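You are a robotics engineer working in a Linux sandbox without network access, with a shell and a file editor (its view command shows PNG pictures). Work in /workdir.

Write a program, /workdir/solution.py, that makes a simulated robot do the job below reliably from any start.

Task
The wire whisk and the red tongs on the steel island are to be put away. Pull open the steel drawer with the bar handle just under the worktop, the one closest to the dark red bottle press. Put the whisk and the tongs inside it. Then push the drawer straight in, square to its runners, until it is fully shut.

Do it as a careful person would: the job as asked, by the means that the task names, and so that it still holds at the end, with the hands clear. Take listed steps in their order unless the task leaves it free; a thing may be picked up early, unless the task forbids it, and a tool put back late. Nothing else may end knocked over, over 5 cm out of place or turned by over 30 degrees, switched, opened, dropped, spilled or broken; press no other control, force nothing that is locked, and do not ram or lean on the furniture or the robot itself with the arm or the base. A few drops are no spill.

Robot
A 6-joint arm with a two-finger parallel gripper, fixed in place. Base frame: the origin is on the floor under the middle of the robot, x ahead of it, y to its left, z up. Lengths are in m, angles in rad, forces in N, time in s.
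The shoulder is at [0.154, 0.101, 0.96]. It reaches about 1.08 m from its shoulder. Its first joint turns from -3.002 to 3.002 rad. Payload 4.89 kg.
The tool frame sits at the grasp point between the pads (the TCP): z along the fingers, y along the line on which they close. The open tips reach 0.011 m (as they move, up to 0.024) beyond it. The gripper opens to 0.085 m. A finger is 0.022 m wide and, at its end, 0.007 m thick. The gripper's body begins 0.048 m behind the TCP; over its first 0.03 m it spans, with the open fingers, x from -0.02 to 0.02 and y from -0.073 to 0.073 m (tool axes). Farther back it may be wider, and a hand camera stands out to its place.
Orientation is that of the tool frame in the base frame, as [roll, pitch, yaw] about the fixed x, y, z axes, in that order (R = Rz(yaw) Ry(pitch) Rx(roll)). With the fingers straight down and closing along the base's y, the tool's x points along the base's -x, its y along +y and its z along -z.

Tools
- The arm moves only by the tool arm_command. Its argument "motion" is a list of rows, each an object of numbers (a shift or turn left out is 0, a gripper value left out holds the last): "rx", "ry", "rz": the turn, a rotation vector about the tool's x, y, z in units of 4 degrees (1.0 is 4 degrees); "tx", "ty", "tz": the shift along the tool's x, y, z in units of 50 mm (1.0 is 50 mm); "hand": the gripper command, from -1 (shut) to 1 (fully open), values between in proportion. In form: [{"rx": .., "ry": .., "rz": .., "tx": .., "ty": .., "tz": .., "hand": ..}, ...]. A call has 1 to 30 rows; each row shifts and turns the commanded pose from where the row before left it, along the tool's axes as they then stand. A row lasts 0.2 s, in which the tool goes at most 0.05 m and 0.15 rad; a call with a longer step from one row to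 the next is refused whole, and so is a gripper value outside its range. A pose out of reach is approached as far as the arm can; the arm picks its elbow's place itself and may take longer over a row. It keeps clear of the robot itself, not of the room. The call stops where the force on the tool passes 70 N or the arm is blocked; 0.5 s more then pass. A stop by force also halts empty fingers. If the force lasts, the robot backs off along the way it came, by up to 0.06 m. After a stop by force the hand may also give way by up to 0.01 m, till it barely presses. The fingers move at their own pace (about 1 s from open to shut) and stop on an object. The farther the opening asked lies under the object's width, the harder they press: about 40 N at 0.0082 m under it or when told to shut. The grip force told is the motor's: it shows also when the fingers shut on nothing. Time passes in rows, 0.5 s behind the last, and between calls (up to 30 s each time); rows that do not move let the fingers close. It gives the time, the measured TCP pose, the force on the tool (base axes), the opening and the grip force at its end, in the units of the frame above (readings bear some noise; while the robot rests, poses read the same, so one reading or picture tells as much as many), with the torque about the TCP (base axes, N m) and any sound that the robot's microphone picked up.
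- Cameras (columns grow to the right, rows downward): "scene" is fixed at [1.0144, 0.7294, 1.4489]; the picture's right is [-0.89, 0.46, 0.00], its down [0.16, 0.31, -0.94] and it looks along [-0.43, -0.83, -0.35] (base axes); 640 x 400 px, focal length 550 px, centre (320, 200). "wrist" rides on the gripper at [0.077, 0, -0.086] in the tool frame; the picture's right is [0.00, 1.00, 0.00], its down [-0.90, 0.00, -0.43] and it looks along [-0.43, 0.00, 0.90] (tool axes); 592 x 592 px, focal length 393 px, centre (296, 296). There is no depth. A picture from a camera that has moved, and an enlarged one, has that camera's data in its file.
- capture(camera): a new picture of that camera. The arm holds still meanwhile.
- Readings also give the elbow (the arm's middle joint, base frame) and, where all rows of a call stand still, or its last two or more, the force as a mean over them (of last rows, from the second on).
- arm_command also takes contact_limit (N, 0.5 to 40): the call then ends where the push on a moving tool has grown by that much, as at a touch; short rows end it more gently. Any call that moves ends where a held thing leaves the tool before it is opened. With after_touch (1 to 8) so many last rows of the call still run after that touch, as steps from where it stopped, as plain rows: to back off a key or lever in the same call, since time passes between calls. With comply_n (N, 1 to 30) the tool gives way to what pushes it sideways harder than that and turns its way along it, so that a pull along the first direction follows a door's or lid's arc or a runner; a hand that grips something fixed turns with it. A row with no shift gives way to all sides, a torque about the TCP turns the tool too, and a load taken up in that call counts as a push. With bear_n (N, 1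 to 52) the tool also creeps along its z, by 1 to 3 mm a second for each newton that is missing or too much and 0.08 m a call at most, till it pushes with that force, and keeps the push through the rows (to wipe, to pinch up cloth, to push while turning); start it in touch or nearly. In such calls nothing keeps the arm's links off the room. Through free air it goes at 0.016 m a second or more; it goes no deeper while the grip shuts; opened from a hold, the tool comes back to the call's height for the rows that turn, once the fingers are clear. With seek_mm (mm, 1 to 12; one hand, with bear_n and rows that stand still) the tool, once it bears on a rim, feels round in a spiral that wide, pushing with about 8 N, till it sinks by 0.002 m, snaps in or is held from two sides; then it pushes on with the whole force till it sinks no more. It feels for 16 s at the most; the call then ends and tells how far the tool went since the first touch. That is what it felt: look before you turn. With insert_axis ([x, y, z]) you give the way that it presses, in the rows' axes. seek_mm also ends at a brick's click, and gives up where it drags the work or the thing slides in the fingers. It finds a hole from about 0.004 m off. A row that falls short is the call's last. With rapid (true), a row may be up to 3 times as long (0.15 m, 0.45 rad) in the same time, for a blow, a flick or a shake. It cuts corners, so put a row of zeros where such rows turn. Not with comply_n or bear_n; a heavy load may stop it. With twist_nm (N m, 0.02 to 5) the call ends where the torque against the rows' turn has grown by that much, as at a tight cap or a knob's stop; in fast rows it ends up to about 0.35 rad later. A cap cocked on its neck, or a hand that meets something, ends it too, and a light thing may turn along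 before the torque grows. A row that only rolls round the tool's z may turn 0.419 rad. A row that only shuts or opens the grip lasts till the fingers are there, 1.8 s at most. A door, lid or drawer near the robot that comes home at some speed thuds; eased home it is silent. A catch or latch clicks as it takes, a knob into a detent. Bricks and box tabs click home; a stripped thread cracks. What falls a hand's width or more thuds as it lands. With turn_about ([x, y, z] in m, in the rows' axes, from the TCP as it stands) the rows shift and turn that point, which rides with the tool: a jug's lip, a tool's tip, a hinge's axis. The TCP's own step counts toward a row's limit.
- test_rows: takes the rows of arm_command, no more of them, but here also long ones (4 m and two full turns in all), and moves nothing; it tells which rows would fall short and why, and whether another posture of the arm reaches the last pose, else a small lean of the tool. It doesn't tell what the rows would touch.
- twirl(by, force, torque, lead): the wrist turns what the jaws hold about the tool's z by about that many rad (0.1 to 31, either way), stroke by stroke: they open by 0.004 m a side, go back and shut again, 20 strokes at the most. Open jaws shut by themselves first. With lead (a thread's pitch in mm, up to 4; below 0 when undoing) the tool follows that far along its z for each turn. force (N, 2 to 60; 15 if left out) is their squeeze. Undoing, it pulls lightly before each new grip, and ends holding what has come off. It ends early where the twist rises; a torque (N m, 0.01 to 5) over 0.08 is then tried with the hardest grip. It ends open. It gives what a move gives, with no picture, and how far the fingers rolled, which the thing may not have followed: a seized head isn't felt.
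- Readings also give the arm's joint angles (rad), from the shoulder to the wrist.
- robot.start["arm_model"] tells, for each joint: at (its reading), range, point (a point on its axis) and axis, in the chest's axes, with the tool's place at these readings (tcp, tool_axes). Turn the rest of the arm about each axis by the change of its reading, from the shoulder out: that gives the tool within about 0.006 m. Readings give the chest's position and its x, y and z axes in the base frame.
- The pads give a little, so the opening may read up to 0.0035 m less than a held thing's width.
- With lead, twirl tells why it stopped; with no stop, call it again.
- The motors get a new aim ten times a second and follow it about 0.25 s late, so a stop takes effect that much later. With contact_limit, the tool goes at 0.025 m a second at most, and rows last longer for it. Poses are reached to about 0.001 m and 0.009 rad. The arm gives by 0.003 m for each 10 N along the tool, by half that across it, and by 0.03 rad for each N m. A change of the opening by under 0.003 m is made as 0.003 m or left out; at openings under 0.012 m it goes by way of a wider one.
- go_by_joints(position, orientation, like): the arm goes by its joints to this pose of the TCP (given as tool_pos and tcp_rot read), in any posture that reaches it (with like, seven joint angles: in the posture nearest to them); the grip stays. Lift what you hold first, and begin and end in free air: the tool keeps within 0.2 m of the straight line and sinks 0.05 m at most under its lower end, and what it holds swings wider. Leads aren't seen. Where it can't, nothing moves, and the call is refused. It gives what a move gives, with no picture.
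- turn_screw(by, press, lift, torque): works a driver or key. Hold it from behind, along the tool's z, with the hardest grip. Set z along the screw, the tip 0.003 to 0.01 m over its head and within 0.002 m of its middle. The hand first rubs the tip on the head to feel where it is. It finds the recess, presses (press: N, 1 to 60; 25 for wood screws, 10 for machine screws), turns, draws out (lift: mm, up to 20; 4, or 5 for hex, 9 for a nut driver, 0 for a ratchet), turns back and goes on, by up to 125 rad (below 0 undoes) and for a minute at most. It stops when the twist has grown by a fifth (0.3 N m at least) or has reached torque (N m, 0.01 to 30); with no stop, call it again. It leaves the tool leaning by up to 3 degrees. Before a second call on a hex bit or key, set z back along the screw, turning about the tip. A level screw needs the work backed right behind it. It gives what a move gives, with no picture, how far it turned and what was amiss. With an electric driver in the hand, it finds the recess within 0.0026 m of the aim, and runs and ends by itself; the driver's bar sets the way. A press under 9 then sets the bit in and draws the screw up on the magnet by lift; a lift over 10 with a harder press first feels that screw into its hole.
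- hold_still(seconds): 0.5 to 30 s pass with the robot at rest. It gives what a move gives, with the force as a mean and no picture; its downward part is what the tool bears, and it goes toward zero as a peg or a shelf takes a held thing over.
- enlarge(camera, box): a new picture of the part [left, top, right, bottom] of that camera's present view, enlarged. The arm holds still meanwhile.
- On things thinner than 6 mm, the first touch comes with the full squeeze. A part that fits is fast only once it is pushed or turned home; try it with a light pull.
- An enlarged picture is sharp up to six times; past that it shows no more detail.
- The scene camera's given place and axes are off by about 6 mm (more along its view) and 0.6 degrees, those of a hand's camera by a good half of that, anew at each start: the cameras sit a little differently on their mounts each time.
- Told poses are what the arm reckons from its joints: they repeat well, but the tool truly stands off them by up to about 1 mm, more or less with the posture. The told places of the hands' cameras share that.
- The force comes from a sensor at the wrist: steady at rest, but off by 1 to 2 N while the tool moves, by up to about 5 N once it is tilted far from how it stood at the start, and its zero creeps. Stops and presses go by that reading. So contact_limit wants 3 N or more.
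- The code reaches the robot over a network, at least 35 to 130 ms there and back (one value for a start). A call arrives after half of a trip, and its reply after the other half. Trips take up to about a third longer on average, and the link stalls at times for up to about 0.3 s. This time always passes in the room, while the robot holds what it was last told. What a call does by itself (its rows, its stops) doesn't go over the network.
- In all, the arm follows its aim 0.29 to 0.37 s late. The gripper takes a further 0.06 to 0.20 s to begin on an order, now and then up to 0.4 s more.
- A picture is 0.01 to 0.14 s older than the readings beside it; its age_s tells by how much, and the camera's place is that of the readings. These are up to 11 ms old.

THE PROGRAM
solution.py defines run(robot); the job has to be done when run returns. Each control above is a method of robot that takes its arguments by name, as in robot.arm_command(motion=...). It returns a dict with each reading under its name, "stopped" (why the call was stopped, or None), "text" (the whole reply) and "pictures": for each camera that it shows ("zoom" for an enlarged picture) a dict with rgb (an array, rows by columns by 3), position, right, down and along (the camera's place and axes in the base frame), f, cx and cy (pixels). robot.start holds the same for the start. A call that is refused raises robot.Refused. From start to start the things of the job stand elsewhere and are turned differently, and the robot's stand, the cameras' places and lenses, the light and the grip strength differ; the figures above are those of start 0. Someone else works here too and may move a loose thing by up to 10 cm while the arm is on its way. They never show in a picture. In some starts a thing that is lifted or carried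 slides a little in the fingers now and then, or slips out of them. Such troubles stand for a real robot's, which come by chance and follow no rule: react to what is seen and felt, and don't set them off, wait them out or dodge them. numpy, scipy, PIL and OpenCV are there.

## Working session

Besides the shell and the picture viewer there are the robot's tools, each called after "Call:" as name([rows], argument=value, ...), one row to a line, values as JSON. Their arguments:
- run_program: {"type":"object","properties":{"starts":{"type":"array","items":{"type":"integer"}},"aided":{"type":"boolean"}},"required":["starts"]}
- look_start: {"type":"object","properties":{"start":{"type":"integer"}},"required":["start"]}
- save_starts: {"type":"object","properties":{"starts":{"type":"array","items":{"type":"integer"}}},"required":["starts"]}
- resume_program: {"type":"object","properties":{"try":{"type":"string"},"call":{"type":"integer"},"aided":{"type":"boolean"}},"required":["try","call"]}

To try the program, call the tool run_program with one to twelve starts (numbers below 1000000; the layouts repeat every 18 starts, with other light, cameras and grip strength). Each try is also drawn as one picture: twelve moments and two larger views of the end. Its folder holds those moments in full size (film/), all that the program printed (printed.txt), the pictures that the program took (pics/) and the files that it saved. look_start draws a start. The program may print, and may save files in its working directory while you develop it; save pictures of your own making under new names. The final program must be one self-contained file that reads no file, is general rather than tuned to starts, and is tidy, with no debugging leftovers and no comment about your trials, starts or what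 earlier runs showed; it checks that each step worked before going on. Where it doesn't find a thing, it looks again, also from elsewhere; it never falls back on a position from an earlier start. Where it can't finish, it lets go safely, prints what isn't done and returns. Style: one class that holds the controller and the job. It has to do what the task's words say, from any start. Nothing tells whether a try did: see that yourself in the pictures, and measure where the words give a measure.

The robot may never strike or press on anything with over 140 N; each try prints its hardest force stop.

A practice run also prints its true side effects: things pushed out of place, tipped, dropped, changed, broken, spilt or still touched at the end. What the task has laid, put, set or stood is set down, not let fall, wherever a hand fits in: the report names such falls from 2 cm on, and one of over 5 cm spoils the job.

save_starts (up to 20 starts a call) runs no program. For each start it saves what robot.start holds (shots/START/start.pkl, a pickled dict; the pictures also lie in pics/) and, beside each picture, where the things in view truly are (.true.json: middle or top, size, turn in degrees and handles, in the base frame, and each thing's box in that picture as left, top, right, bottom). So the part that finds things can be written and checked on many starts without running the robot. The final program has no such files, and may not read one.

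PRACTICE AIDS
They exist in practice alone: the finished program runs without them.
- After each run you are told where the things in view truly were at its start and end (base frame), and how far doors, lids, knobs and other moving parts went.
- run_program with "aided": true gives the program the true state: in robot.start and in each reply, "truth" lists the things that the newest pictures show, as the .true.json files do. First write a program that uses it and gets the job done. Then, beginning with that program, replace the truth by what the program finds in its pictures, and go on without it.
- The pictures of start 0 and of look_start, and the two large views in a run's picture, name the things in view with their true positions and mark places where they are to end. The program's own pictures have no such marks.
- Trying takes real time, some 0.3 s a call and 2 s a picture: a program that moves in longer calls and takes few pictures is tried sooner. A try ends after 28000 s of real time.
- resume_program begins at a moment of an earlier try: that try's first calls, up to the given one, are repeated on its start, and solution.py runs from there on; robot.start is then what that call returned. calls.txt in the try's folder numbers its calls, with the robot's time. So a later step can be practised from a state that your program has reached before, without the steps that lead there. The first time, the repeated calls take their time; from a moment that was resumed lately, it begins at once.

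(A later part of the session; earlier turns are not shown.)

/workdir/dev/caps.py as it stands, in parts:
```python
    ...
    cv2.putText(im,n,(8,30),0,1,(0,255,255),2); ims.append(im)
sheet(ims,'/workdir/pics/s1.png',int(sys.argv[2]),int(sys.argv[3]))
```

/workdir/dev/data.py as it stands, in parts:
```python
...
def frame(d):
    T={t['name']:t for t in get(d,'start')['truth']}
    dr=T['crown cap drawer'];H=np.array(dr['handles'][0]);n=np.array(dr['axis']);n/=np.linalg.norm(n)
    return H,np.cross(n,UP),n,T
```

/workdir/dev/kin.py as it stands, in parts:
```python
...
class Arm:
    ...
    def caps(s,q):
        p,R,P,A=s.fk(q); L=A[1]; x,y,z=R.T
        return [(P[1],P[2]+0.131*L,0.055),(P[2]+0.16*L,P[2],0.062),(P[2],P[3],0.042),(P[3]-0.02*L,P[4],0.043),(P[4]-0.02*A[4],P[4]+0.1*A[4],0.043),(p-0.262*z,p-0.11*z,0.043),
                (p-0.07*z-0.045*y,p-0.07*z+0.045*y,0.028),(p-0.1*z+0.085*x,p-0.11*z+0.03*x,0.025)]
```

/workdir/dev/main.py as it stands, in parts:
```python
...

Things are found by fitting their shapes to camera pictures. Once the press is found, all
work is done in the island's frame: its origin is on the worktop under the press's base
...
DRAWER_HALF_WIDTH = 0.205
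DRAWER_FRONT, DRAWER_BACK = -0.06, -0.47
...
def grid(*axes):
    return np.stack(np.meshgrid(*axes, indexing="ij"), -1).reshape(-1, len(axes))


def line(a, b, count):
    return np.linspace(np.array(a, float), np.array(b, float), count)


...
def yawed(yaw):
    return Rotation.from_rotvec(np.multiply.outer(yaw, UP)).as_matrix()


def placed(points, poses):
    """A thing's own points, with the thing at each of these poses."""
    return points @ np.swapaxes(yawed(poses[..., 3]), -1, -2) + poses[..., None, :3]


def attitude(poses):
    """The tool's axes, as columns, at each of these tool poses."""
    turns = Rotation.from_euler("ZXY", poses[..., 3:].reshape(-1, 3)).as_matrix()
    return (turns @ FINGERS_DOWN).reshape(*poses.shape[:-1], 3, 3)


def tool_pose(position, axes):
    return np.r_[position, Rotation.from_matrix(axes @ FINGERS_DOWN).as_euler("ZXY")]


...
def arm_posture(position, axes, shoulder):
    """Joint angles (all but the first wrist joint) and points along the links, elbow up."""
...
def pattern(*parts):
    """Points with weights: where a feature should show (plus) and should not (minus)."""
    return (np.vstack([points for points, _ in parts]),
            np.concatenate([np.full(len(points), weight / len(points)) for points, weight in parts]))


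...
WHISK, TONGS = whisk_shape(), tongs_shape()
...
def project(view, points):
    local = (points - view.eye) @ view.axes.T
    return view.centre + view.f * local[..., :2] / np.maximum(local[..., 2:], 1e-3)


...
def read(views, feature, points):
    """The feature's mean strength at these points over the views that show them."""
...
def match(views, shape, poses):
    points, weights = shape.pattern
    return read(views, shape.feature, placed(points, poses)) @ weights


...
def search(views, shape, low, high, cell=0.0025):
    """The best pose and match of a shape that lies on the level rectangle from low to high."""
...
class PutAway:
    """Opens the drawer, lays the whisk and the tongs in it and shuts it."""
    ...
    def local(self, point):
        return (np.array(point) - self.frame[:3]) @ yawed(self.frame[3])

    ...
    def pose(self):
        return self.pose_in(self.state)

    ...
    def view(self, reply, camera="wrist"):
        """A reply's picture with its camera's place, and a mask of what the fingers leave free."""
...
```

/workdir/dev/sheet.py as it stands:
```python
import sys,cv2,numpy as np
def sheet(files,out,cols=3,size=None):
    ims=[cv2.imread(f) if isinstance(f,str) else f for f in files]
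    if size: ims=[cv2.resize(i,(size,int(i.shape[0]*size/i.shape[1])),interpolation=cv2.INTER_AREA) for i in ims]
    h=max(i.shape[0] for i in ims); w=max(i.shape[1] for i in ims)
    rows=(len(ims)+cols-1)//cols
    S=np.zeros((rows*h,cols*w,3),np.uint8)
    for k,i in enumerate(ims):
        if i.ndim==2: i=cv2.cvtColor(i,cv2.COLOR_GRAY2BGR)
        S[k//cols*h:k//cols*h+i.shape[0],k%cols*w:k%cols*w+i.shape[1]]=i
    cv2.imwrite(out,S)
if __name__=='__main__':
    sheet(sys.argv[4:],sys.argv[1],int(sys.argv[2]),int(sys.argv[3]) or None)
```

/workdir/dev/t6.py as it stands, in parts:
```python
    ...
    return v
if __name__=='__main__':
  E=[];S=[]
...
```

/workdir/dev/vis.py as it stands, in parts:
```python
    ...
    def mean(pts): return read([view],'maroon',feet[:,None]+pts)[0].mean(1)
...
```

```bash
cd /workdir; cat > dev/g1.py <<'E'
from main import *
import pickle,glob,sys
np.set_printoptions(linewidth=220,suppress=True,precision=2)
class R: pass
def load(d,n):
    c=pickle.load(open(f'/workdir/runs/{d}/cap{n:02d}.pkl','rb'))
    r=R(); r.start=pickle.load(open(f'/workdir/shots/{int(d.split("start")[1])%18}/start.pkl','rb'))
    me=PutAway(r); me.frame=c['frame']; me.camera_offset=c['offset']; me.state=c['state']; me.lies_at=c['lies']; me.bar=c['bar']; me.edge=c['edge']
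    reply={**c['state'],'pictures':c['reply']['pictures']}
    me.truth={}
    for t in c['reply'].get('truth',[]):
        for th,off in((WHISK,[-0.023,0,0]),(TONGS,[-0.126,-0.016,0])):
            if t['name']==th.name:
                y=np.radians(t['yaw']); p=me.local(np.array(t['centre'])+yawed(y)@off); p[2]=0 if p[2]>-0.05 else me.floor
                me.truth[th.name]=np.r_[p,y-me.frame[3]]
    return me,reply
def grasp_caps(pat):
    for f in sorted(glob.glob(f'/workdir/runs/{pat}/cap*.pkl')):
        d=f.split('/')[-2]; n=int(f[-6:-4])
        if n<8: continue
        me,reply=load(d,n)
        if me.pose[2]<0.05 and me.opening<0.08:
            yield d,n,me,reply
if __name__=='__main__':
    from sheet import sheet
    ims=[]
    for d,n,me,reply in grasp_caps('014_*'):
        th=WHISK if me.opening<0.05 else TONGS
        v=me.view(reply); known=me.lies_at[th.name]
        im=reply['pictures']['wrist']['rgb'][...,::-1].copy()
        pts,w=th.pattern
        for p,ww in zip(project(v,placed(pts,known)),w):
            if abs(p).max()<2000: cv2.circle(im,(int(p[0]),int(p[1])),2,(0,255,0) if ww>0 else (255,0,0),-1)
        im[v.seen==0]//=2
        cv2.putText(im,f'{d[4:]} {n}',(8,30),0,1,(0,255,255),2); ims.append(im)
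    sheet(ims,'/workdir/pics/s1.png',4,380)
E
cd dev; python g1.py
```

```text
(no output)
```

View /workdir/pics/s1.png

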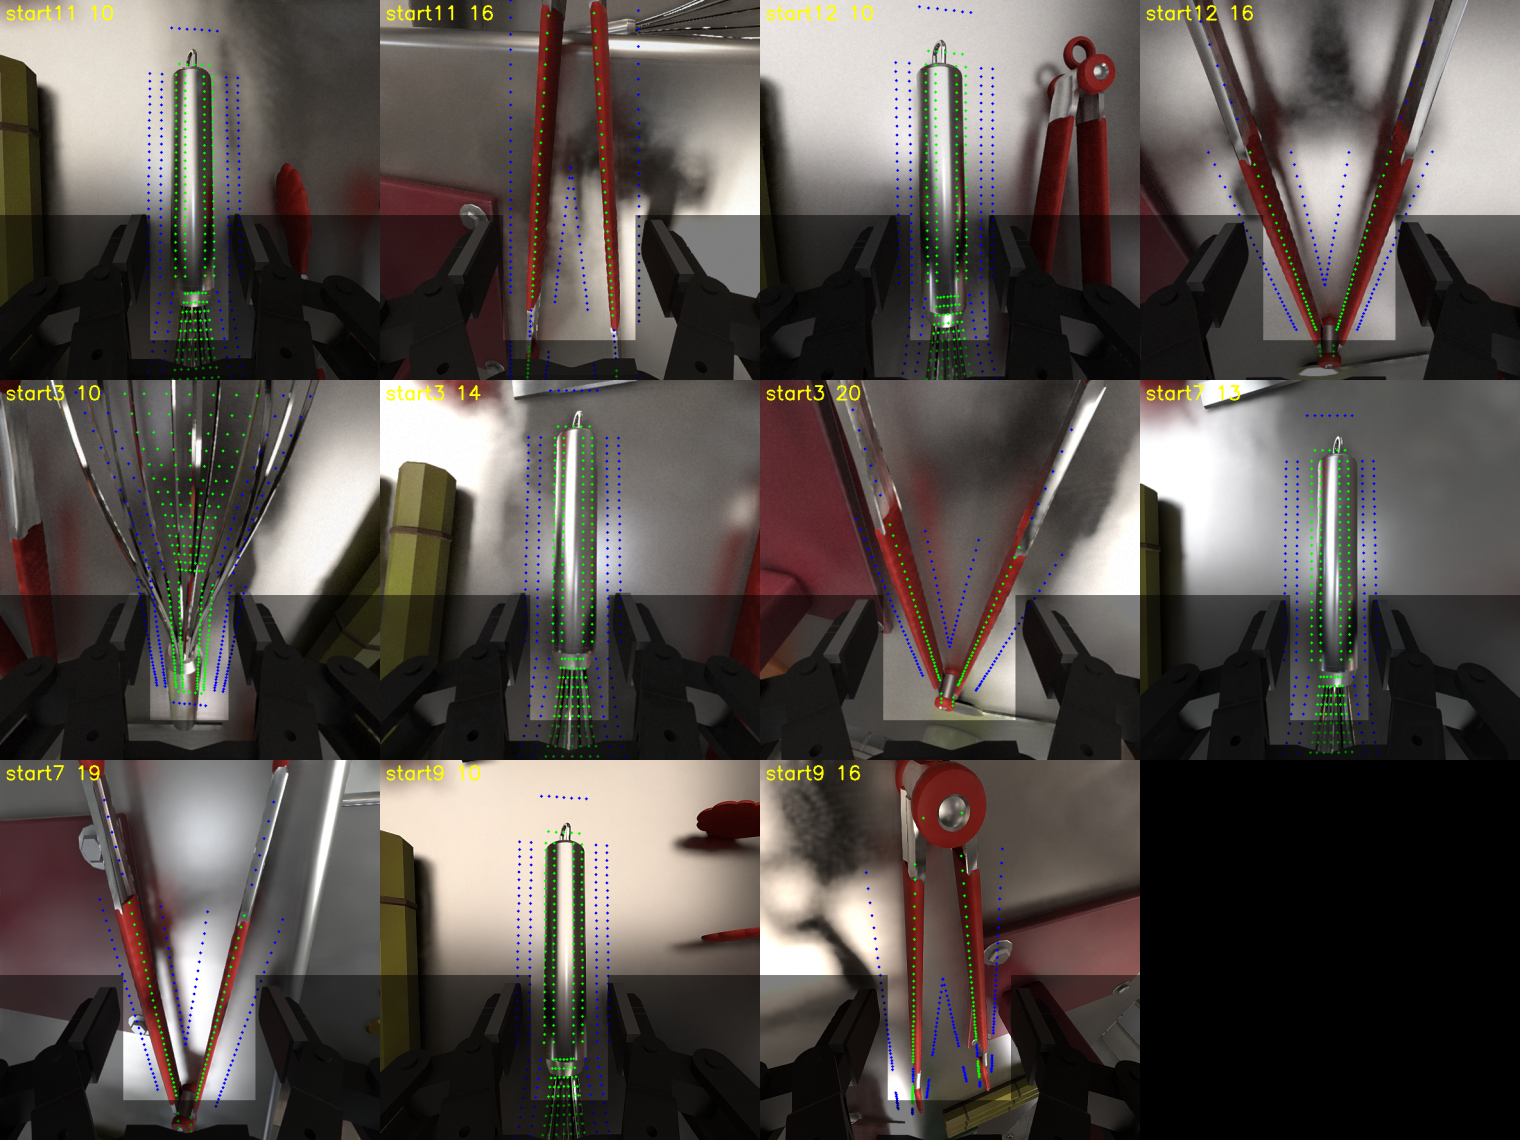

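```bash
cd /workdir; cat > dev/e8.py <<'E'

def _exp(self):
    def rows_to(goal):
        a,b=self.pose,np.array(goal); A,B=attitude(a),attitude(b)
        t=A.T@(b[:3]-a[:3])/0.05; r=Rotation.from_matrix(A.T@B).as_rotvec()/np.radians(4)
        return [dict(zip(("tx","ty","tz","rx","ry","rz"),np.r_[t,r].tolist()))]
    for g in ([0.272,-0.374,0.413,2.086,0,0.224],[0.272,-0.374,0.35,2.086,0,0.224],[0.272,-0.374,0.413,3.1,0,0.0],[0.272,-0.42,0.413,2.086,0,0.224],[0.2,-0.34,0.3,3.1,0,0.0],[0.2,-0.3,0.3,3.1,0,0.0],[0.2,-0.3,0.15,3.1,0,0.0],[0.2,-0.2,0.0,3.1,0,0.0]):
        r=self.robot.test_rows(motion=rows_to(g)); p=np.array([g])
        print(g,arm_posture(p[:,:3],attitude(p),self.shoulder)[0],r["text"][:400])
PutAway.run=_exp
E
cat dev/main.py dev/debug.py dev/e8.py > solution.py
```

```text
(no output)
```

Call:
run_program(starts=[4], aided=true)

```text
start 4: the program ran to its end; ended at 0 s after 8 calls; force stops 0; side effects: none; picture: runs/015_start4/film.png
truly, at the start (base frame, m): crown cap drawer middle [0.55, -0.598, 0.736], slid to 0.0 (shut 0.0, open 0.32); whisk middle [0.6, -0.6, 0.927], turned 90.0 degrees; tongs middle [0.484, -0.564, 0.915], turned 90.0 degrees; glass juice bottle middle [0.22, -0.63, 1.01], turned -180.0 degrees; capper lever middle [0.4, -0.695, 1.298], turned to 100.0 degrees (shut 100.0, open -4.0); glass juice bottle middle [0.12, -0.63, 1.01], turned -180.0 degrees; crown cap middle [0.22, -0.52, 0.902], turned 90.0 degrees; crown cap middle [0.15, -0.52, 0.902], turned 90.0 degrees
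truly, at the end (base frame, m): crown cap drawer middle [0.55, -0.598, 0.736], slid to 0.0 (shut 0.0, open 0.32); whisk middle [0.6, -0.6, 0.927], turned 90.0 degrees; tongs middle [0.484, -0.564, 0.915], turned 90.0 degrees; glass juice bottle middle [0.22, -0.63, 1.01], turned -180.0 degrees; capper lever middle [0.4, -0.695, 1.298], turned to 100.0 degrees (shut 100.0, open -4.0); glass juice bottle middle [0.12, -0.63, 1.01], turned -180.0 degrees; crown cap middle [0.22, -0.52, 0.902], turned 90.0 degrees; crown cap middle [0.15, -0.52, 0.902], turned 90.0 degrees
truly, parts that move: crown cap drawer slides from 0 (shut) to 320 (open) mm: 0 at the start, 0 to 0 on the way, 0 at the end; capper lever turns from 100 (shut) to -4 (open) degrees: 100 at the start, 100 to 100 on the way, 100 at the end
[0.272, -0.374, 0.413, 2.086, 0, 0.224] [[-1.419 -0.251  1.411  1.492 -0.355]] would fall short: row 1 (row 1: the arm would meet the robot's body; short by 0.021 m and 0.209 rad; another posture of the arm reaches the last pose)
[0.272, -0.374, 0.35, 2.086, 0, 0.224] [[-1.419 -0.3    1.615  1.492 -0.355]] every row is in reach
[0.272, -0.374, 0.413, 3.1, 0, 0.0] [[-1.372 -0.103  1.218  1.571 -1.33 ]] every row is in reach
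[0.272, -0.42, 0.413, 2.086, 0, 0.224] [[-1.437 -0.156  1.338  1.488 -0.372]] every row is in reach
[0.2, -0.34, 0.3, 3.1, 0, 0.0] [[-1.553 -0.338  1.7    1.571 -1.511]] every row is in reach
[0.2, -0.3, 0.3, 3.1, 0, 0.0] [[-1.551 -0.43   1.754  1.571 -1.509]] every row is in reach
[0.2, -0.3, 0.15, 3.1, 0, 0.0] [[-1.551 -0.453  2.152  1.571 -1.509]] every row is in reach
[0.2, -0.2, 0.0, 3.1, 0, 0.0] [[-1.541 -0.642  2.628  1.571 -1.499]] every row is in reach
```

```bash
cd /workdir; ls runs/014_start4/film; python - <<'E'
import cv2,glob
fs=sorted(glob.glob('runs/014_start4/film/*'))
im=cv2.imread(fs[-1]); print(fs[-1],im.shape)
im=cv2.imread('runs/014_start4/film.png'); print(im.shape)
cv2.imwrite('pics/s1.png',im[int(im.shape[0]*0.6):])
E
```

```text
00_0s.png
01_0s.png
02_0s.png
03_5s.png
04_5s.png
05_5s.png
06_5s.png
07_5s.png
08_5s.png
09_5s.png
10_5s.png
11_5s.png
runs/014_start4/film/11_5s.png (400, 640, 3)
(1000, 1280, 3)
```

View /workdir/pics/s1.png

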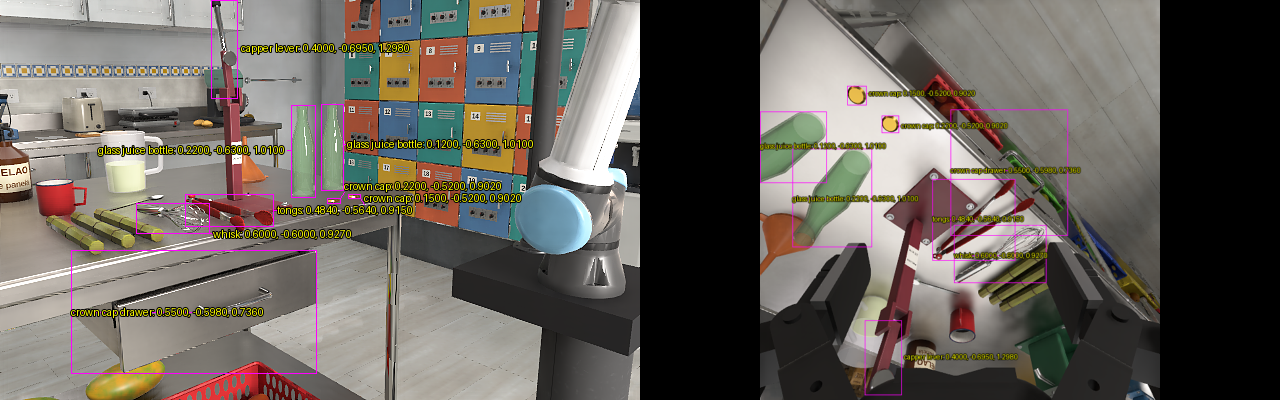

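```bash
cd /workdir; cat > dev/e8.py <<'E'

def _exp(self):
    def rows_to(goal):
        a,b=self.pose,np.array(goal); A,B=attitude(a),attitude(b)
        t=A.T@(b[:3]-a[:3])/0.05; r=Rotation.from_matrix(A.T@B).as_rotvec()/np.radians(4)
        return [dict(zip(("tx","ty","tz","rx","ry","rz"),(np.r_[t,r]/30).tolist()))]*30
    out=[]
    for i in range(500):
        b=self.random.uniform(-2.0,-0.5); d=self.random.uniform(0.25,0.6)
        g=np.r_[0.06+d*np.cos(b),d*np.sin(b),self.random.uniform(-0.15,0.5),self.pose[3]+self.random.uniform(-1.5,1.5),self.random.uniform(-.5,.5,2)]
        rows=rows_to(g)
        r=self.robot.test_rows(motion=rows)
        out.append((self.pose,rows,r["text"]))
    _pk.dump(out,open("mast.pkl","wb"))
    print(out[0][2][:600])
PutAway.run=_exp
E
cat dev/main.py dev/debug.py dev/e8.py > solution.py
```

```text
(no output)
```

Call:
run_program(starts=[4], aided=true)

```text
start 4: the program ran to its end; ended at 22 s after 500 calls; force stops 0; side effects: none; picture: runs/016_start4/film.png
truly, at the start (base frame, m): crown cap drawer middle [0.55, -0.598, 0.736], slid to 0.0 (shut 0.0, open 0.32); whisk middle [0.6, -0.6, 0.927], turned 90.0 degrees; tongs middle [0.484, -0.564, 0.915], turned 90.0 degrees; glass juice bottle middle [0.22, -0.63, 1.01], turned -180.0 degrees; capper lever middle [0.4, -0.695, 1.298], turned to 100.0 degrees (shut 100.0, open -4.0); glass juice bottle middle [0.12, -0.63, 1.01], turned -180.0 degrees; crown cap middle [0.22, -0.52, 0.902], turned 90.0 degrees; crown cap middle [0.15, -0.52, 0.902], turned 90.0 degrees
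truly, at the end (base frame, m): crown cap drawer middle [0.55, -0.598, 0.736], slid to 0.0 (shut 0.0, open 0.32); whisk middle [0.6, -0.6, 0.927], turned 90.0 degrees; tongs middle [0.484, -0.564, 0.915], turned 90.0 degrees; glass juice bottle middle [0.22, -0.63, 1.01], turned -180.0 degrees; capper lever middle [0.4, -0.695, 1.298], turned to 100.0 degrees (shut 100.0, open -4.0); glass juice bottle middle [0.12, -0.63, 1.01], turned -180.0 degrees; crown cap middle [0.22, -0.52, 0.902], turned 90.0 degrees; crown cap middle [0.15, -0.52, 0.902], turned 90.0 degrees
truly, parts that move: crown cap drawer slides from 0 (shut) to 320 (open) mm: 0 at the start, 0 to 0 on the way, 0 at the end; capper lever turns from 100 (shut) to -4 (open) degrees: 100 at the start, 100 to 100 on the way, 100 at the end
every row is in reach
```

```bash
cd /workdir; cat > dev/g2.py <<'E'
from main import *
import pickle,re,collections
np.set_printoptions(linewidth=220,suppress=True,precision=3)
D=pickle.load(open('/workdir/runs/016_start4/mast.pkl','rb'))
sh=np.array([0.06,0,0.06]); C=collections.Counter(); bad=[];good=[]
for a,rows,text in D:
    r=rows[0]; t=np.array([r['tx'],r['ty'],r['tz']])*0.05; w=Rotation.from_rotvec(np.array([r['rx'],r['ry'],r['rz']])*np.radians(4)).as_matrix()
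    p,A=a[:3].copy(),attitude(a); P=[]
    for i in range(30):
        p=p+A@t; A=A@w; P.append(tool_pose(p,A))
    P=np.array(P); m=re.search(r'row (\d+): ([^;]*);',text)
    C[m.group(2) if m else text[:40]]+=1
    if m:
        k=int(m.group(1))-1; good+=list(P[:k:3])
        if 'body' in m.group(2): bad.append(P[k])
    else: good+=list(P[::3])
print(C)
bad=np.array(bad);good=np.array(good)
jb,lb=arm_posture(bad[:,:3],attitude(bad),sh); jg,lg=arm_posture(good[:,:3],attitude(good),sh)
pickle.dump((bad,good,jb,lb,jg,lg),open('/tmp/mast.pkl','wb'))
import matplotlib; matplotlib.use('Agg')
E
cd dev; python g2.py 2>&1 | tail -3; python - <<'E'
import pickle,numpy as np
np.set_printoptions(linewidth=220,suppress=True,precision=3)
bad,good,jb,lb,jg,lg=pickle.load(open('/tmp/mast.pkl','rb'))
print(len(bad),len(good))
o=np.argsort(bad[:,2])
for i in o[::max(1,len(o)//45)]: print(bad[i,:3],jb[i,:3],lb[i,9],lb[i,13])
E
```

```text
    import matplotlib; matplotlib.use('Agg')
    ^^^^^^^^^^^^^^^^^
ModuleNotFoundError: No module named 'matplotlib'
146 4357
[ 0.139 -0.452 -0.131] [-1.922  0.38   2.44 ] [-0.03  -0.267  0.083] [ 0.089 -0.311  0.083]
[-0.061 -0.508 -0.053] [-1.97   0.309  2.116] [-0.084 -0.359  0.169] [ 0.033 -0.408  0.169]
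[ 0.08  -0.264 -0.03 ] [-2.081 -0.668  2.81 ] [ 0.034 -0.062  0.182] [ 0.144 -0.124  0.182]
[ 0.055 -0.582  0.021] [-1.908  0.312  1.799] [-0.088 -0.443  0.263] [ 0.032 -0.485  0.263]
[-0.009 -0.49   0.045] [-1.999  0.251  1.756] [-0.125 -0.422  0.306] [-0.009 -0.475  0.306]
[ 0.035 -0.601  0.059] [-1.988  0.256  1.825] [-0.116 -0.414  0.28 ] [ 0.    -0.465  0.28 ]
[ 0.059 -0.394  0.062] [-1.891 -0.143  2.164] [-0.025 -0.28   0.31 ] [ 0.095 -0.32   0.31 ]
[ 0.116 -0.325  0.077] [-1.87  -0.239  2.164] [-0.012 -0.257  0.337] [ 0.109 -0.295  0.337]
[ 0.107 -0.304  0.107] [-1.898 -0.373  2.177] [-0.006 -0.217  0.365] [ 0.114 -0.258  0.365]
[ 0.081 -0.386  0.124] [-1.879 -0.196  2.022] [-0.023 -0.285  0.378] [ 0.098 -0.323  0.378]
[ 0.11  -0.387  0.13 ] [-1.888 -0.218  2.028] [-0.023 -0.277  0.382] [ 0.097 -0.316  0.382]
[ 0.065 -0.377  0.135] [-1.859 -0.282  2.087] [-0.008 -0.254  0.377] [ 0.114 -0.29   0.377]
[-0.051 -0.417  0.138] [-2.008 -0.049  1.877] [-0.085 -0.328  0.385] [ 0.03  -0.381  0.385]
[ 0.05  -0.451  0.158] [-1.862 -0.229  2.069] [-0.014 -0.272  0.37 ] [ 0.108 -0.308  0.37 ]
[ 0.029 -0.383  0.187] [-1.895 -0.204  1.878] [-0.03  -0.29   0.436] [ 0.09  -0.331  0.436]
[ 0.113 -0.409  0.198] [-1.859 -0.31   1.968] [-0.007 -0.252  0.43 ] [ 0.114 -0.288  0.43 ]
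[ 0.074 -0.354  0.21 ] [-1.918 -0.473  2.045] [-0.001 -0.189  0.438] [ 0.118 -0.232  0.438]
[-0.106 -0.641  0.22 ] [-1.995  0.221  1.501] [-0.132 -0.441  0.416] [-0.016 -0.493  0.416]
[ 0.116 -0.382  0.22 ] [-1.903 -0.418  1.992] [-0.005 -0.21   0.447] [ 0.115 -0.251  0.447]
[ 0.082 -0.403  0.233] [-1.891 -0.382  1.958] [-0.007 -0.224  0.452] [ 0.114 -0.264  0.452]
[ 0.044 -0.393  0.236] [-1.872 -0.355  1.929] [-0.006 -0.235  0.457] [ 0.115 -0.273  0.457]
[-0.001 -0.382  0.258] [-1.903 -0.205  1.717] [-0.033 -0.29   0.499] [ 0.087 -0.332  0.499]
[ 0.029 -0.541  0.28 ] [-2.009 -0.007  1.526] [-0.099 -0.355  0.505] [ 0.016 -0.408  0.505]
[ 0.024 -0.367  0.292] [-1.899 -0.399  1.821] [-0.005 -0.213  0.51 ] [ 0.115 -0.254  0.51 ]
[ 0.126 -0.373  0.303] [-1.825 -0.358  1.72 ] [ 0.008 -0.229  0.539] [ 0.131 -0.261  0.539]
[ 0.153 -0.354  0.307] [-1.75  -0.397  1.736] [ 0.028 -0.215  0.542] [ 0.153 -0.238  0.542]
[ 0.024 -0.364  0.313] [-1.839 -0.206  1.568] [-0.012 -0.288  0.557] [ 0.11  -0.322  0.557]
[ 0.06  -0.423  0.32 ] [-1.864 -0.088  1.424] [-0.033 -0.331  0.575] [ 0.089 -0.368  0.575]
[-0.004 -0.385  0.331] [-1.89  -0.382  1.769] [-0.005 -0.218  0.526] [ 0.116 -0.258  0.526]
[ 0.16  -0.387  0.336] [-1.73  -0.305  1.607] [ 0.027 -0.248  0.57 ] [ 0.153 -0.268  0.57 ]
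[ 0.141 -0.422  0.343] [-1.745 -0.231  1.542] [ 0.018 -0.279  0.574] [ 0.143 -0.301  0.574]
[ 0.161 -0.375  0.346] [-1.659 -0.271  1.539] [ 0.044 -0.26   0.586] [ 0.171 -0.271  0.586]
[ 0.137 -0.362  0.348] [-1.629 -0.263  1.525] [ 0.052 -0.263  0.59 ] [ 0.178 -0.27   0.59 ]
[ 0.04  -0.479  0.349] [-1.854 -0.174  1.538] [-0.02  -0.3    0.559] [ 0.102 -0.335  0.559]
[ 0.193 -0.376  0.352] [-1.627 -0.313  1.58 ] [ 0.053 -0.243  0.582] [ 0.18  -0.25   0.582]
[ 0.081 -0.443  0.354] [-1.776 -0.052  1.314] [-0.005 -0.346  0.603] [ 0.12  -0.371  0.603]
[ 0.123 -0.396  0.355] [-1.666 -0.178  1.437] [ 0.039 -0.297  0.598] [ 0.165 -0.309  0.598]
[ 0.182 -0.393  0.359] [-1.639 -0.251  1.507] [ 0.049 -0.267  0.593] [ 0.176 -0.275  0.593]
[ 0.204 -0.387  0.363] [-1.599 -0.216  1.455] [ 0.059 -0.28   0.603] [ 0.186 -0.283  0.603]
[ 0.197 -0.436  0.365] [-1.71  -0.157  1.424] [ 0.024 -0.306  0.597] [ 0.15  -0.323  0.597]
[ 0.197 -0.368  0.366] [-1.548 -0.253  1.478] [ 0.073 -0.262  0.604] [ 0.2   -0.259  0.604]
[ 0.14  -0.412  0.37 ] [-1.641 -0.152  1.384] [ 0.046 -0.305  0.611] [ 0.172 -0.314  0.611]
[ 0.16  -0.386  0.37 ] [-1.579 -0.219  1.446] [ 0.065 -0.277  0.607] [ 0.192 -0.278  0.607]
[ 0.213 -0.339  0.371] [-1.484 -0.24   1.433] [ 0.09  -0.262  0.617] [ 0.216 -0.251  0.617]
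[ 0.132 -0.424  0.377] [-1.64  -0.126  1.35 ] [ 0.045 -0.315  0.615] [ 0.172 -0.323  0.615]
[ 0.147 -0.372  0.383] [-1.557 -0.173  1.36 ] [ 0.071 -0.29   0.626] [ 0.198 -0.288  0.626]
[ 0.202 -0.461  0.398] [-1.656 -0.223  1.485] [ 0.043 -0.279  0.593] [ 0.17  -0.29   0.593]
[ 0.243 -0.386  0.41 ] [-1.437 -0.233  1.397] [ 0.102 -0.259  0.628] [ 0.228 -0.242  0.628]
[ 0.239 -0.418  0.442] [-1.505 -0.143  1.235] [ 0.086 -0.286  0.661] [ 0.213 -0.278  0.661]
```

```bash
cd /workdir/dev; cat > g3.py <<'E'
import pickle,numpy as np
from scipy.optimize import differential_evolution
np.set_printoptions(linewidth=220,suppress=True,precision=3)
bad,good,jb,lb,jg,lg=pickle.load(open('/tmp/mast.pkl','rb'))
keep=(jb[:,2]<2.4); lb=lb[keep]; bad=bad[keep]
def dist(p,L):
    mx,my,r,hx,hy,hz,R,wy=p
    d1=np.hypot(L[...,0]-mx,L[...,1]-my)-r
    d2=np.sqrt((L[...,0]-hx)**2+np.maximum(np.abs(L[...,1]-hy)-wy,0)**2+(L[...,2]-hz)**2)-R
    return np.minimum(d1,d2).min(1)-0.05
lg2=lg[(jg[:,0]<-1.3)]
def f(p): return np.minimum(np.abs(dist(p,lb)+0.004),0.03).mean()+3*np.minimum(np.maximum(-dist(p,lg2),0),0.03).mean()
r=differential_evolution(f,[(-.3,.05),(-.4,0),(0,.1),(-.2,.15),(-.4,0),(.55,.9),(0,.15),(0,.15)],seed=0,maxiter=150,popsize=12)
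print(r.x,r.fun); db=dist(r.x,lb); dg=dist(r.x,lg)
print(np.percentile(db,[0,10,50,90,95,100]),np.percentile(dg,[0,1,5]))
print(bad[db>0.02])
E
timeout 500 python g3.py
```

```text
[-0.087 -0.003  0.1   -0.017 -0.022  0.581  0.054  0.019] 0.00318109137817106
[-0.011 -0.007 -0.004 -0.001  0.002  0.022] [-0.043 -0.019 -0.006]
[[ 0.06  -0.455 -0.086 -2.988 -0.261  0.217]]
```

```bash
cd /workdir; sed -i 's/b=self.random.uniform(-2.0,-0.5); d=self.random.uniform(0.25,0.6)/b=np.arctan2(self.pose[1],self.pose[0]-0.06)+self.random.uniform(-0.8,0.8); d=self.random.uniform(0.22,0.5)/; s/range(500)/range(400)/' dev/e8.py; cat dev/main.py dev/debug.py dev/e8.py > solution.py; python - <<'E'
import pickle
for s in range(18):
    st=pickle.load(open(f'/workdir/shots/{s}/start.pkl','rb')); print(s,st['tool_pos'],st['joint angles'][:4],st['chest position'])
E
```

```text
0 [0.5094, -0.2329, 1.2272] [-0.747, 0.012, 0.0, 1.34] [0.0, 0.0001, 0.96]
1 [0.3471, 0.4135, 1.1491] [0.695, -0.016, 0.0, 1.571] [-0.0, 0.0, 0.96]
2 [0.46, -0.3485, 1.1534] [-0.972, 0.051, 0.0, 1.492] [0.0, -0.0001, 0.96]
3 [0.4942, 0.2888, 1.164] [0.326, 0.028, 0.0, 1.489] [0.0, 0.0001, 0.96]
4 [0.2264, -0.4167, 1.2246] [-1.494, -0.129, 0.0, 1.48] [-0.0001, 0.0, 0.9599]
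5 [0.5155, 0.0953, 1.1879] [-0.086, -0.103, 0.0, 1.553] [0.0002, -0.0001, 0.9601]
6 [0.2519, -0.4188, 1.1851] [-1.436, -0.115, 0.0, 1.571] [-0.0, 0.0, 0.96]
7 [0.5038, -0.246, 1.169] [-0.773, -0.005, 0.0, 1.508] [0.0, 0.0001, 0.96]
8 [0.4643, 0.1288, 1.1615] [-0.014, -0.209, 0.0, 1.71] [-0.0001, 0.0001, 0.9599]
9 [0.3058, 0.3835, 1.0018] [0.702, -0.073, 0.0, 2.009] [0.0, 0.0, 0.9601]
10 [0.5545, -0.0825, 1.1655] [-0.436, -0.019, 0.0, 1.532] [0.0, 0.0, 0.96]
11 [0.1462, 0.4519, 1.2103] [1.087, -0.106, 0.0, 1.497] [0.0002, 0.0002, 0.9601]
12 [0.5607, 0.0081, 1.167] [-0.255, -0.021, 0.0, 1.531] [-0.0002, -0.0, 0.9602]
13 [0.3836, 0.2754, 1.2333] [0.384, -0.182, 0.0, 1.501] [-0.0001, 0.0001, 0.9601]
14 [0.3296, 0.3354, 1.203] [0.578, -0.183, 0.0, 1.583] [0.0003, -0.0, 0.9601]
15 [0.005, 0.4741, 1.2286] [1.401, -0.058, 0.0, 1.405] [0.0, 0.0, 0.9599]
16 [0.4728, 0.0366, 1.2375] [-0.241, -0.204, 0.0, 1.508] [0.0, -0.0001, 0.96]
17 [0.4648, -0.3013, 1.1934] [-0.909, -0.005, 0.0, 1.449] [0.0001, 0.0001, 0.96]
```

Call:
run_program(starts=[15,5], aided=true)

```text
start 15: the program ran to its end; ended at 52 s after 400 calls; force stops 0; side effects: none; picture: runs/017_start15/film.png
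truly, at the start (base frame, m): crown cap drawer middle [0.599, 0.5, 0.736], slid to 0.0 (shut 0.0, open 0.32); whisk middle [0.609, 0.519, 0.927], turned -2.0 degrees; tongs middle [0.625, 0.445, 0.915], turned 180.0 degrees
truly, at the end (base frame, m): crown cap drawer middle [0.599, 0.5, 0.736], slid to 0.0 (shut 0.0, open 0.32); whisk middle [0.609, 0.519, 0.927], turned -2.0 degrees; tongs middle [0.625, 0.445, 0.915], turned 180.0 degrees
truly, parts that move: crown cap drawer slides from 0 (shut) to 320 (open) mm: 0 at the start, 0 to 0 on the way, 0 at the end
every row is in reach

start 5: the program ran to its end; ended at 32 s after 400 calls; force stops 0; side effects: none; picture: runs/017_start5/film.png
truly, at the start (base frame, m): crown cap drawer middle [0.812, -0.105, 0.736], slid to 0.0 (shut 0.0, open 0.32); whisk middle [0.851, -0.076, 0.927], turned 127.0 degrees; tongs middle [0.792, -0.162, 0.915], turned 135.0 degrees
truly, at the end (base frame, m): crown cap drawer middle [0.812, -0.105, 0.736], slid to 0.0 (shut 0.0, open 0.32); whisk middle [0.851, -0.076, 0.927], turned 127.0 degrees; tongs middle [0.792, -0.162, 0.915], turned 135.0 degrees
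truly, parts that move: crown cap drawer slides from 0 (shut) to 320 (open) mm: 0 at the start, 0 to 0 on the way, 0 at the end
every row is in reach
```

```bash
cd /workdir/dev; sed -i "s#^D=pickle.*#D=sum([pickle.load(open(f'/workdir/runs/{d}/mast.pkl','rb')) for d in ('016_start4','017_start15','017_start5')],[])#; /matplotlib/d" g2.py; python g2.py; cat > g3.py <<'E'
import pickle,numpy as np
from scipy.optimize import differential_evolution
np.set_printoptions(linewidth=220,suppress=True,precision=3)
bad,good,jb,lb,jg,lg=pickle.load(open('/tmp/mast.pkl','rb'))
keep=(jb[:,2]<2.4); lb=lb[keep]; bad=bad[keep]; jb=jb[keep]
import cv2
im=np.full((900,1200,3),255,np.uint8)
def px(j): return int(600+j[0]*260),int(500-j[1]*450)
for j in jg: cv2.circle(im,px(j),1,(0,160,0),-1)
for j,L in zip(jb,lb): cv2.circle(im,px(j),3,(255,0,0) if L[9,2]>0.54 else (0,0,255),-1)
for v in (-0.8,-0.6,-0.4,-0.2,0,0.2): cv2.putText(im,str(v),(5,px((0,v))[1]),0,.5,(0,0,0)); cv2.line(im,(40,px((0,v))[1]),(1200,px((0,v))[1]),(200,200,200))
for v in (-2,-1.5,-1,-.5,0,.5,1,1.5,2): cv2.putText(im,str(v),(px((v,0))[0],890),0,.5,(0,0,0))
cv2.imwrite('/workdir/pics/s1.png',im[250:])
E
python g3.py
```

```text
Counter({'every row is in reach': 895, "the arm would meet the robot's body": 379, 'joint 6 at its end (1 is at the shoulder)': 17, 'joint 3 at its end (1 is at the shoulder)': 6, "the arm can't take that pose from this posture": 3})
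```

View /workdir/pics/s1.png

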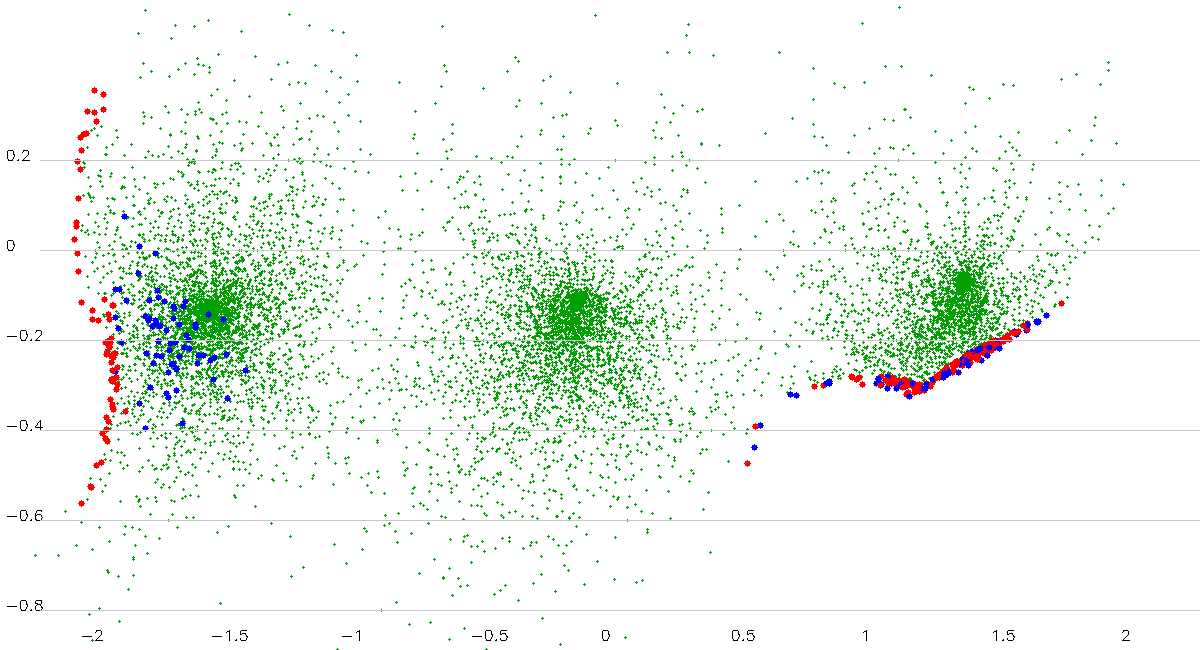

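```bash
cd /workdir/dev; cat > g3.py <<'E'
import pickle,numpy as np
from scipy.optimize import differential_evolution
np.set_printoptions(linewidth=220,suppress=True,precision=3)
bad,good,jb,lb,jg,lg=pickle.load(open('/tmp/mast.pkl','rb'))
keep=(jb[:,2]<2.4); lb=lb[keep]; bad=bad[keep]; jb=jb[keep]
def up(j,L):
    left=np.c_[-np.sin(j[:,0]),np.cos(j[:,0]),0*j[:,0]]
    return np.concatenate([L[:,:11],np.swapaxes(np.linspace(np.array([.06,0,.06])+0.137*left,L[:,0]+0.13*left,6),0,1),(L[:,0]+0.065*left)[:,None]],1)
Lb=up(jb,lb); Lg=up(jg,lg)[::3]
def dist(p,L):
    mx,my,r,hx,hy,hz,R,wx,wy=p
    d1=np.hypot(L[...,0]-mx,L[...,1]-my)-r
    d2=np.sqrt(np.maximum(np.abs(L[...,0]-hx)-wx,0)**2+np.maximum(np.abs(L[...,1]-hy)-wy,0)**2+(L[...,2]-hz)**2)-R
    return np.minimum(d1,d2).min(1)-0.05
def f(p): return np.minimum(np.abs(dist(p,Lb)+0.004),0.03).mean()+3*np.minimum(np.maximum(-dist(p,Lg),0),0.03).mean()
r=differential_evolution(f,[(-.3,.05),(-.4,0),(0,.1),(-.2,.15),(-.4,0),(.55,.9),(0,.15),(0,.1),(0,.1)],seed=0,maxiter=150,popsize=12)
print(r.x,r.fun); db=dist(r.x,Lb); dg=dist(r.x,Lg)
print(np.percentile(db,[0,10,50,90,95,100]),np.percentile(dg,[0,1,5]))
print(np.c_[bad,jb][db>0.02])
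d=np.hypot(Lb[...,0]-r.x[0],Lb[...,1]-r.x[1]); print(np.bincount(d.argmin(1)))
E
timeout 550 python g3.py
```

```text
[-0.107 -0.175  0.052 -0.019 -0.057  0.557  0.024  0.021  0.   ] 0.004761595555082434
[-0.026 -0.01  -0.004  0.005  0.009  0.016] [-0.023 -0.003  0.002]
[]
[ 13   0   1   9   4   7  34  38   0   0  46   0   0   0   0   0 152  57]
```

```bash
cd /workdir/dev; cat > g4.py <<'E'
from g1 import *
for d,n,me,reply in grasp_caps('014_*'):
    th=WHISK if me.opening<0.05 else TONGS
    v=me.view(reply); known=me.lies_at[th.name]
    G=grid(np.arange(-0.1,0.101,0.005),np.arange(-0.006,0.0061,0.001),[0],np.arange(-0.06,0.061,0.02))
    mid=placed(np.array([[th.balance,0,0]]),known)[0]
    P=np.c_[mid+G[:,:3]@yawed(known[3]).T,known[3]+G[:,3]]; P[:,:3]-=th.balance*yawed(P[:,3])[:,:,0]
    sc=match([v],th,P).reshape(41,-1).max(1)
    tr=((me.truth[th.name]-known)[:3]@yawed(known[3]))[0] if th.name in me.truth else np.nan
    print(d[4:],n,th.name,'true %.3f best %.3f'%(tr,-0.1+0.005*sc.argmax()),(sc[::2]*100).astype(int))
E
python g4.py
```

```text
start11 10 whisk true -0.003 best 0.000 [11 13 15 17 20 23 24 24 24 27 29 27 22 20 18 16 14 12 10  8  7]
start11 16 tongs true 0.006 best 0.005 [ 9  9  6  8 12 14 16 18 24 35 40 37 28 28 27 21 19 17 15 13 10]
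start12 10 whisk true 0.003 best -0.015 [10 12 14 17 20 21 22 24 25 25 26 25 21 21 17 15 14 11 11  8  8]
start12 16 tongs true 0.007 best -0.025 [ 7  9 12 16 20 28 32 41 38 29 23 21 16 11 11 12  9  7  6  6  4]
start3 10 whisk true -0.056 best -0.050 [23 26 28 33 37 41 30 25 20 19 21 20 17 16 14 12  7  8 10  6  4]
start3 14 whisk true -0.001 best 0.005 [ 9 11 14 17 19 22 24 25 28 30 30 31 25 23 20 18 17 14 12 10  7]
start3 20 tongs true 0.007 best -0.010 [15 11 12 24 29 29 34 44 51 53 43 37 33 31 26 26 23 22 18 14  9]
start7 13 whisk true -0.005 best 0.005 [10 12 16 17 22 24 26 27 28 29 34 31 26 22 19 17 15 13 11  8  6]
start7 19 tongs true 0.006 best -0.010 [ 9 11  8 12 14 15 22 36 42 45 42 32 27 24 24 22 21 17 14 12  9]
start9 10 whisk true -0.003 best 0.005 [10 14 16 19 22 25 28 30 30 32 35 35 28 23 21 18 15 14 11  9  7]
start9 16 tongs true 0.002 best 0.000 [14 11  6  7  9 13 13 15 27 41 50 45 38 30 24 17 17 20 23 24 24]
```

```bash
cd /workdir/dev; cat > g5.py <<'E'
from g1 import *
import re
def pairs(pat):
    for d in sorted(glob.glob(f'/workdir/runs/{pat}')):
        d=d.split('/')[-1]; caps=[]
        for f in sorted(glob.glob(f'/workdir/runs/{d}/cap*.pkl'))[4:]:
            n=int(f[-6:-4]); me,reply=load(d,n); v=me.view(reply)
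            kind='W' if abs(v.eye[2]-0.39)<0.03 and v.axes[2][1]<-0.5 else 'D' if abs(v.eye[2]-0.2)<0.02 and v.eye[1]>0.3 else None
            caps.append((n,kind,me,reply,v))
        i=0
        while i<len(caps)-1:
            if caps[i][1] and caps[i][1]==caps[i+1][1]:
                yield d,caps[i][0],caps[i][1],caps[i+1][2],[caps[i][3],caps[i+1][3]]; i+=2
            else: i+=1
def box(me,kind):
    if kind=='W': return (-0.4,-0.25,0.0),(0.5,me.edge+0.07,0.0)
    x=me.bar[0]; return (x-DRAWER_HALF_WIDTH,me.bar[1]+DRAWER_BACK,me.floor),(x+DRAWER_HALF_WIDTH,me.bar[1]+DRAWER_FRONT,me.floor+0.006)
if __name__=='__main__':
    data=[p for pat in sys.argv[1:] for p in pairs(pat)]
    for d,n,kind,me,replies in data:
        views=[me.view(r) for r in replies]; out=''
        for th in (WHISK,TONGS):
            p,q=search(views,th,*box(me,kind)); t=me.truth.get(th.name)
            present=t is not None and (t[2]>-0.05)==(kind=='W')
            if present: e=(p-t)[:3]@yawed(t[3]); out+=' | %s %.2f err %4.0f %4.0f %4.0f'%(th.name,q,e[0]*1000,e[1]*1000,np.degrees((p[3]-t[3]+np.pi)%(2*np.pi)-np.pi))
            else: out+=' | absent %.2f               '%q
        print(d,n,kind,out)
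E
python g5.py '014_*' '011_*'
```

```text
014_start11 5 D  | absent 0.26                | absent 0.03               
014_start11 7 W  | whisk 0.58 err    3   -2    1 | tongs 0.69 err   -6    0    0
014_start11 11 D  | whisk 0.49 err    0   -5    3 | absent 0.03               
014_start11 13 W  | absent 0.31                | tongs 0.83 err   -6    1   -0
014_start11 17 D  | whisk 0.44 err   -1   -7    4 | tongs 0.87 err   -4   -2    1
014_start12 5 D  | absent 0.28                | absent 0.00               
014_start12 7 W  | whisk 0.51 err   -3   -1    0 | tongs 0.82 err   -7    4   -0
014_start12 11 D  | whisk 0.49 err   -0   -4   -0 | absent 0.00               
014_start12 13 W  | absent 0.39                | tongs 0.82 err   -7    4   -0
014_start12 17 D  | whisk 0.46 err    5   -4   -0 | tongs 0.89 err   -6    5   -1
014_start3 5 D  | absent 0.28                | absent 0.00               
014_start3 7 W  | whisk 0.56 err    0   -2    2 | tongs 0.89 err   -7    1    0
014_start3 11 W  | whisk 0.51 err    1   -3    1 | tongs 0.89 err   -6    1    0
014_start3 15 D  | whisk 0.46 err    6   -7    0 | absent 0.00               
014_start3 17 W  | absent 0.34                | tongs 0.89 err   -7    1    0
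014_start3 21 D  | whisk 0.41 err    4   -7   -0 | tongs 0.88 err   -4   -0    0
014_start7 5 D  | absent 0.28                | absent 0.00               
014_start7 7 W  | whisk 0.55 err    4   -5    2 | tongs 0.90 err   -5   -1    1
014_start7 10 W  | whisk 0.55 err    6   -5    2 | tongs 0.90 err   -6   -1    0
014_start7 14 D  | whisk 0.51 err    6   -2   -0 | absent 0.00               
014_start7 16 W  | absent 0.32                | tongs 0.89 err   -6   -1    0
014_start7 20 D  | whisk 0.49 err    6   -3    2 | tongs 0.89 err   -7   -1    0
014_start9 5 D  | absent 0.32                | absent 0.00               
014_start9 7 W  | whisk 0.61 err    3   -2    1 | tongs 0.62 err   -4   -1    1
014_start9 11 D  | whisk 0.63 err    1   -5    2 | absent 0.00               
014_start9 13 W  | absent 0.33                | tongs 0.65 err   -1    2   -1
014_start9 17 D  | whisk 0.58 err    2   -5    2 | tongs 0.80 err   -2    0    0
011_start0 5 D  | absent 0.31                | absent 0.07               
011_start0 7 W  | whisk 0.56 err    8   -0    2 | tongs 0.89 err   -5    1   -0
011_start0 10 D  | whisk 0.42 err    1   -3    1 | absent 0.05               
011_start0 12 W  | absent 0.31                | tongs 0.90 err   -5    1   -0
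011_start0 15 D  | whisk 0.36 err   38   -8  165 | tongs 0.90 err   -5    5   -1
011_start1 5 D  | absent 0.27                | absent 0.00               
011_start1 7 W  | whisk 0.53 err    6   -2   -0 | tongs 0.90 err   -6    3    0
011_start1 10 D  | whisk 0.47 err    5   -8    2 | absent 0.00               
011_start1 12 W  | absent 0.32                | tongs 0.89 err   -6    3    0
011_start1 15 D  | whisk 0.46 err    5   -7    1 | tongs 0.91 err   -1    1    1
011_start15 5 D  | absent 0.30                | absent 0.00               
011_start15 7 W  | whisk 0.51 err    7   -0   -0 | tongs 0.84 err   -7   -1    0
011_start15 10 D  | whisk 0.55 err   -1   -1    1 | absent 0.00               
011_start15 12 W  | absent 0.31                | tongs 0.83 err   -3   -1    0
011_start15 15 D  | whisk 0.55 err    1   -1    0 | tongs 0.86 err   -3    2    0
011_start7 5 D  | absent 0.27                | absent 0.00               
011_start7 7 W  | whisk 0.54 err    5   -5    2 | tongs 0.90 err   -5   -1    1
011_start7 10 W  | whisk 0.60 err    0   -5    2 | tongs 0.89 err   -6   -1    1
011_start7 13 D  | whisk 0.45 err    6   -1    2 | absent 0.00               
011_start7 15 W  | absent 0.31                | tongs 0.90 err   -5   -1    1
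011_start7 18 D  | whisk 0.46 err    7   -2    0 | tongs 0.89 err   -6   -1    0
011_start9 5 D  | absent 0.33                | absent 0.00               
011_start9 7 W  | whisk 0.60 err    9   -2    0 | tongs 0.63 err   -1    4   -1
011_start9 10 D  | whisk 0.53 err    2   -5   -0 | absent 0.00               
011_start9 12 W  | absent 0.32                | tongs 0.66 err   -1    3   -1
011_start9 15 W  | absent 0.32                | tongs 0.61 err   -5   -1    0
011_start9 18 W  | absent 0.33                | tongs 0.63 err   -4    3   -0
011_start9 21 D  | whisk 0.43 err    5   -6    0 | tongs 0.84 err   -4    1    0
```

```bash
cd /workdir/dev; cat > g6.py <<'E'
from g5 import *
from sheet import sheet
data=[p for pat in sys.argv[1:] for p in pairs(pat)]
ims=[]
for d,n,kind,me,replies in data:
    t=me.truth.get('whisk'); present=t is not None and (t[2]>-0.05)==(kind=='W')
    if (d,n) not in [('014_start12',13),('014_start3',17),('014_start9',5),('011_start0',15),('014_start3',21),('011_start0',10)]: continue
    views=[me.view(r) for r in replies]; lo,hi=box(me,kind)
    p,q=search(views,WHISK,lo,hi)
    xs,ys=np.arange(p[0]-0.2,p[0]+0.2,0.001),np.arange(p[1]-0.2,p[1]+0.2,0.001)
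    plane=grid(xs,ys,[lo[2]+0.018]).reshape(len(xs),len(ys),3)
    im=cv2.cvtColor((read(views,'steel',plane)*255).astype(np.uint8),cv2.COLOR_GRAY2BGR)
    for a,w in zip(placed(WHISK.pattern[0],p),WHISK.pattern[1]):
        if w>0: cv2.circle(im,(int((a[1]-ys[0])*1000),int((a[0]-xs[0])*1000)),0,(0,0,255),-1)
    cv2.putText(im,f'{d[4:]} {n} {q:.2f}',(8,20),0,.6,(0,255,255),2); ims.append(im)
sheet(ims,'/workdir/pics/s1.png',3,480)
E
python g6.py '014_*' '011_start0'
```

```text
(no output)
```

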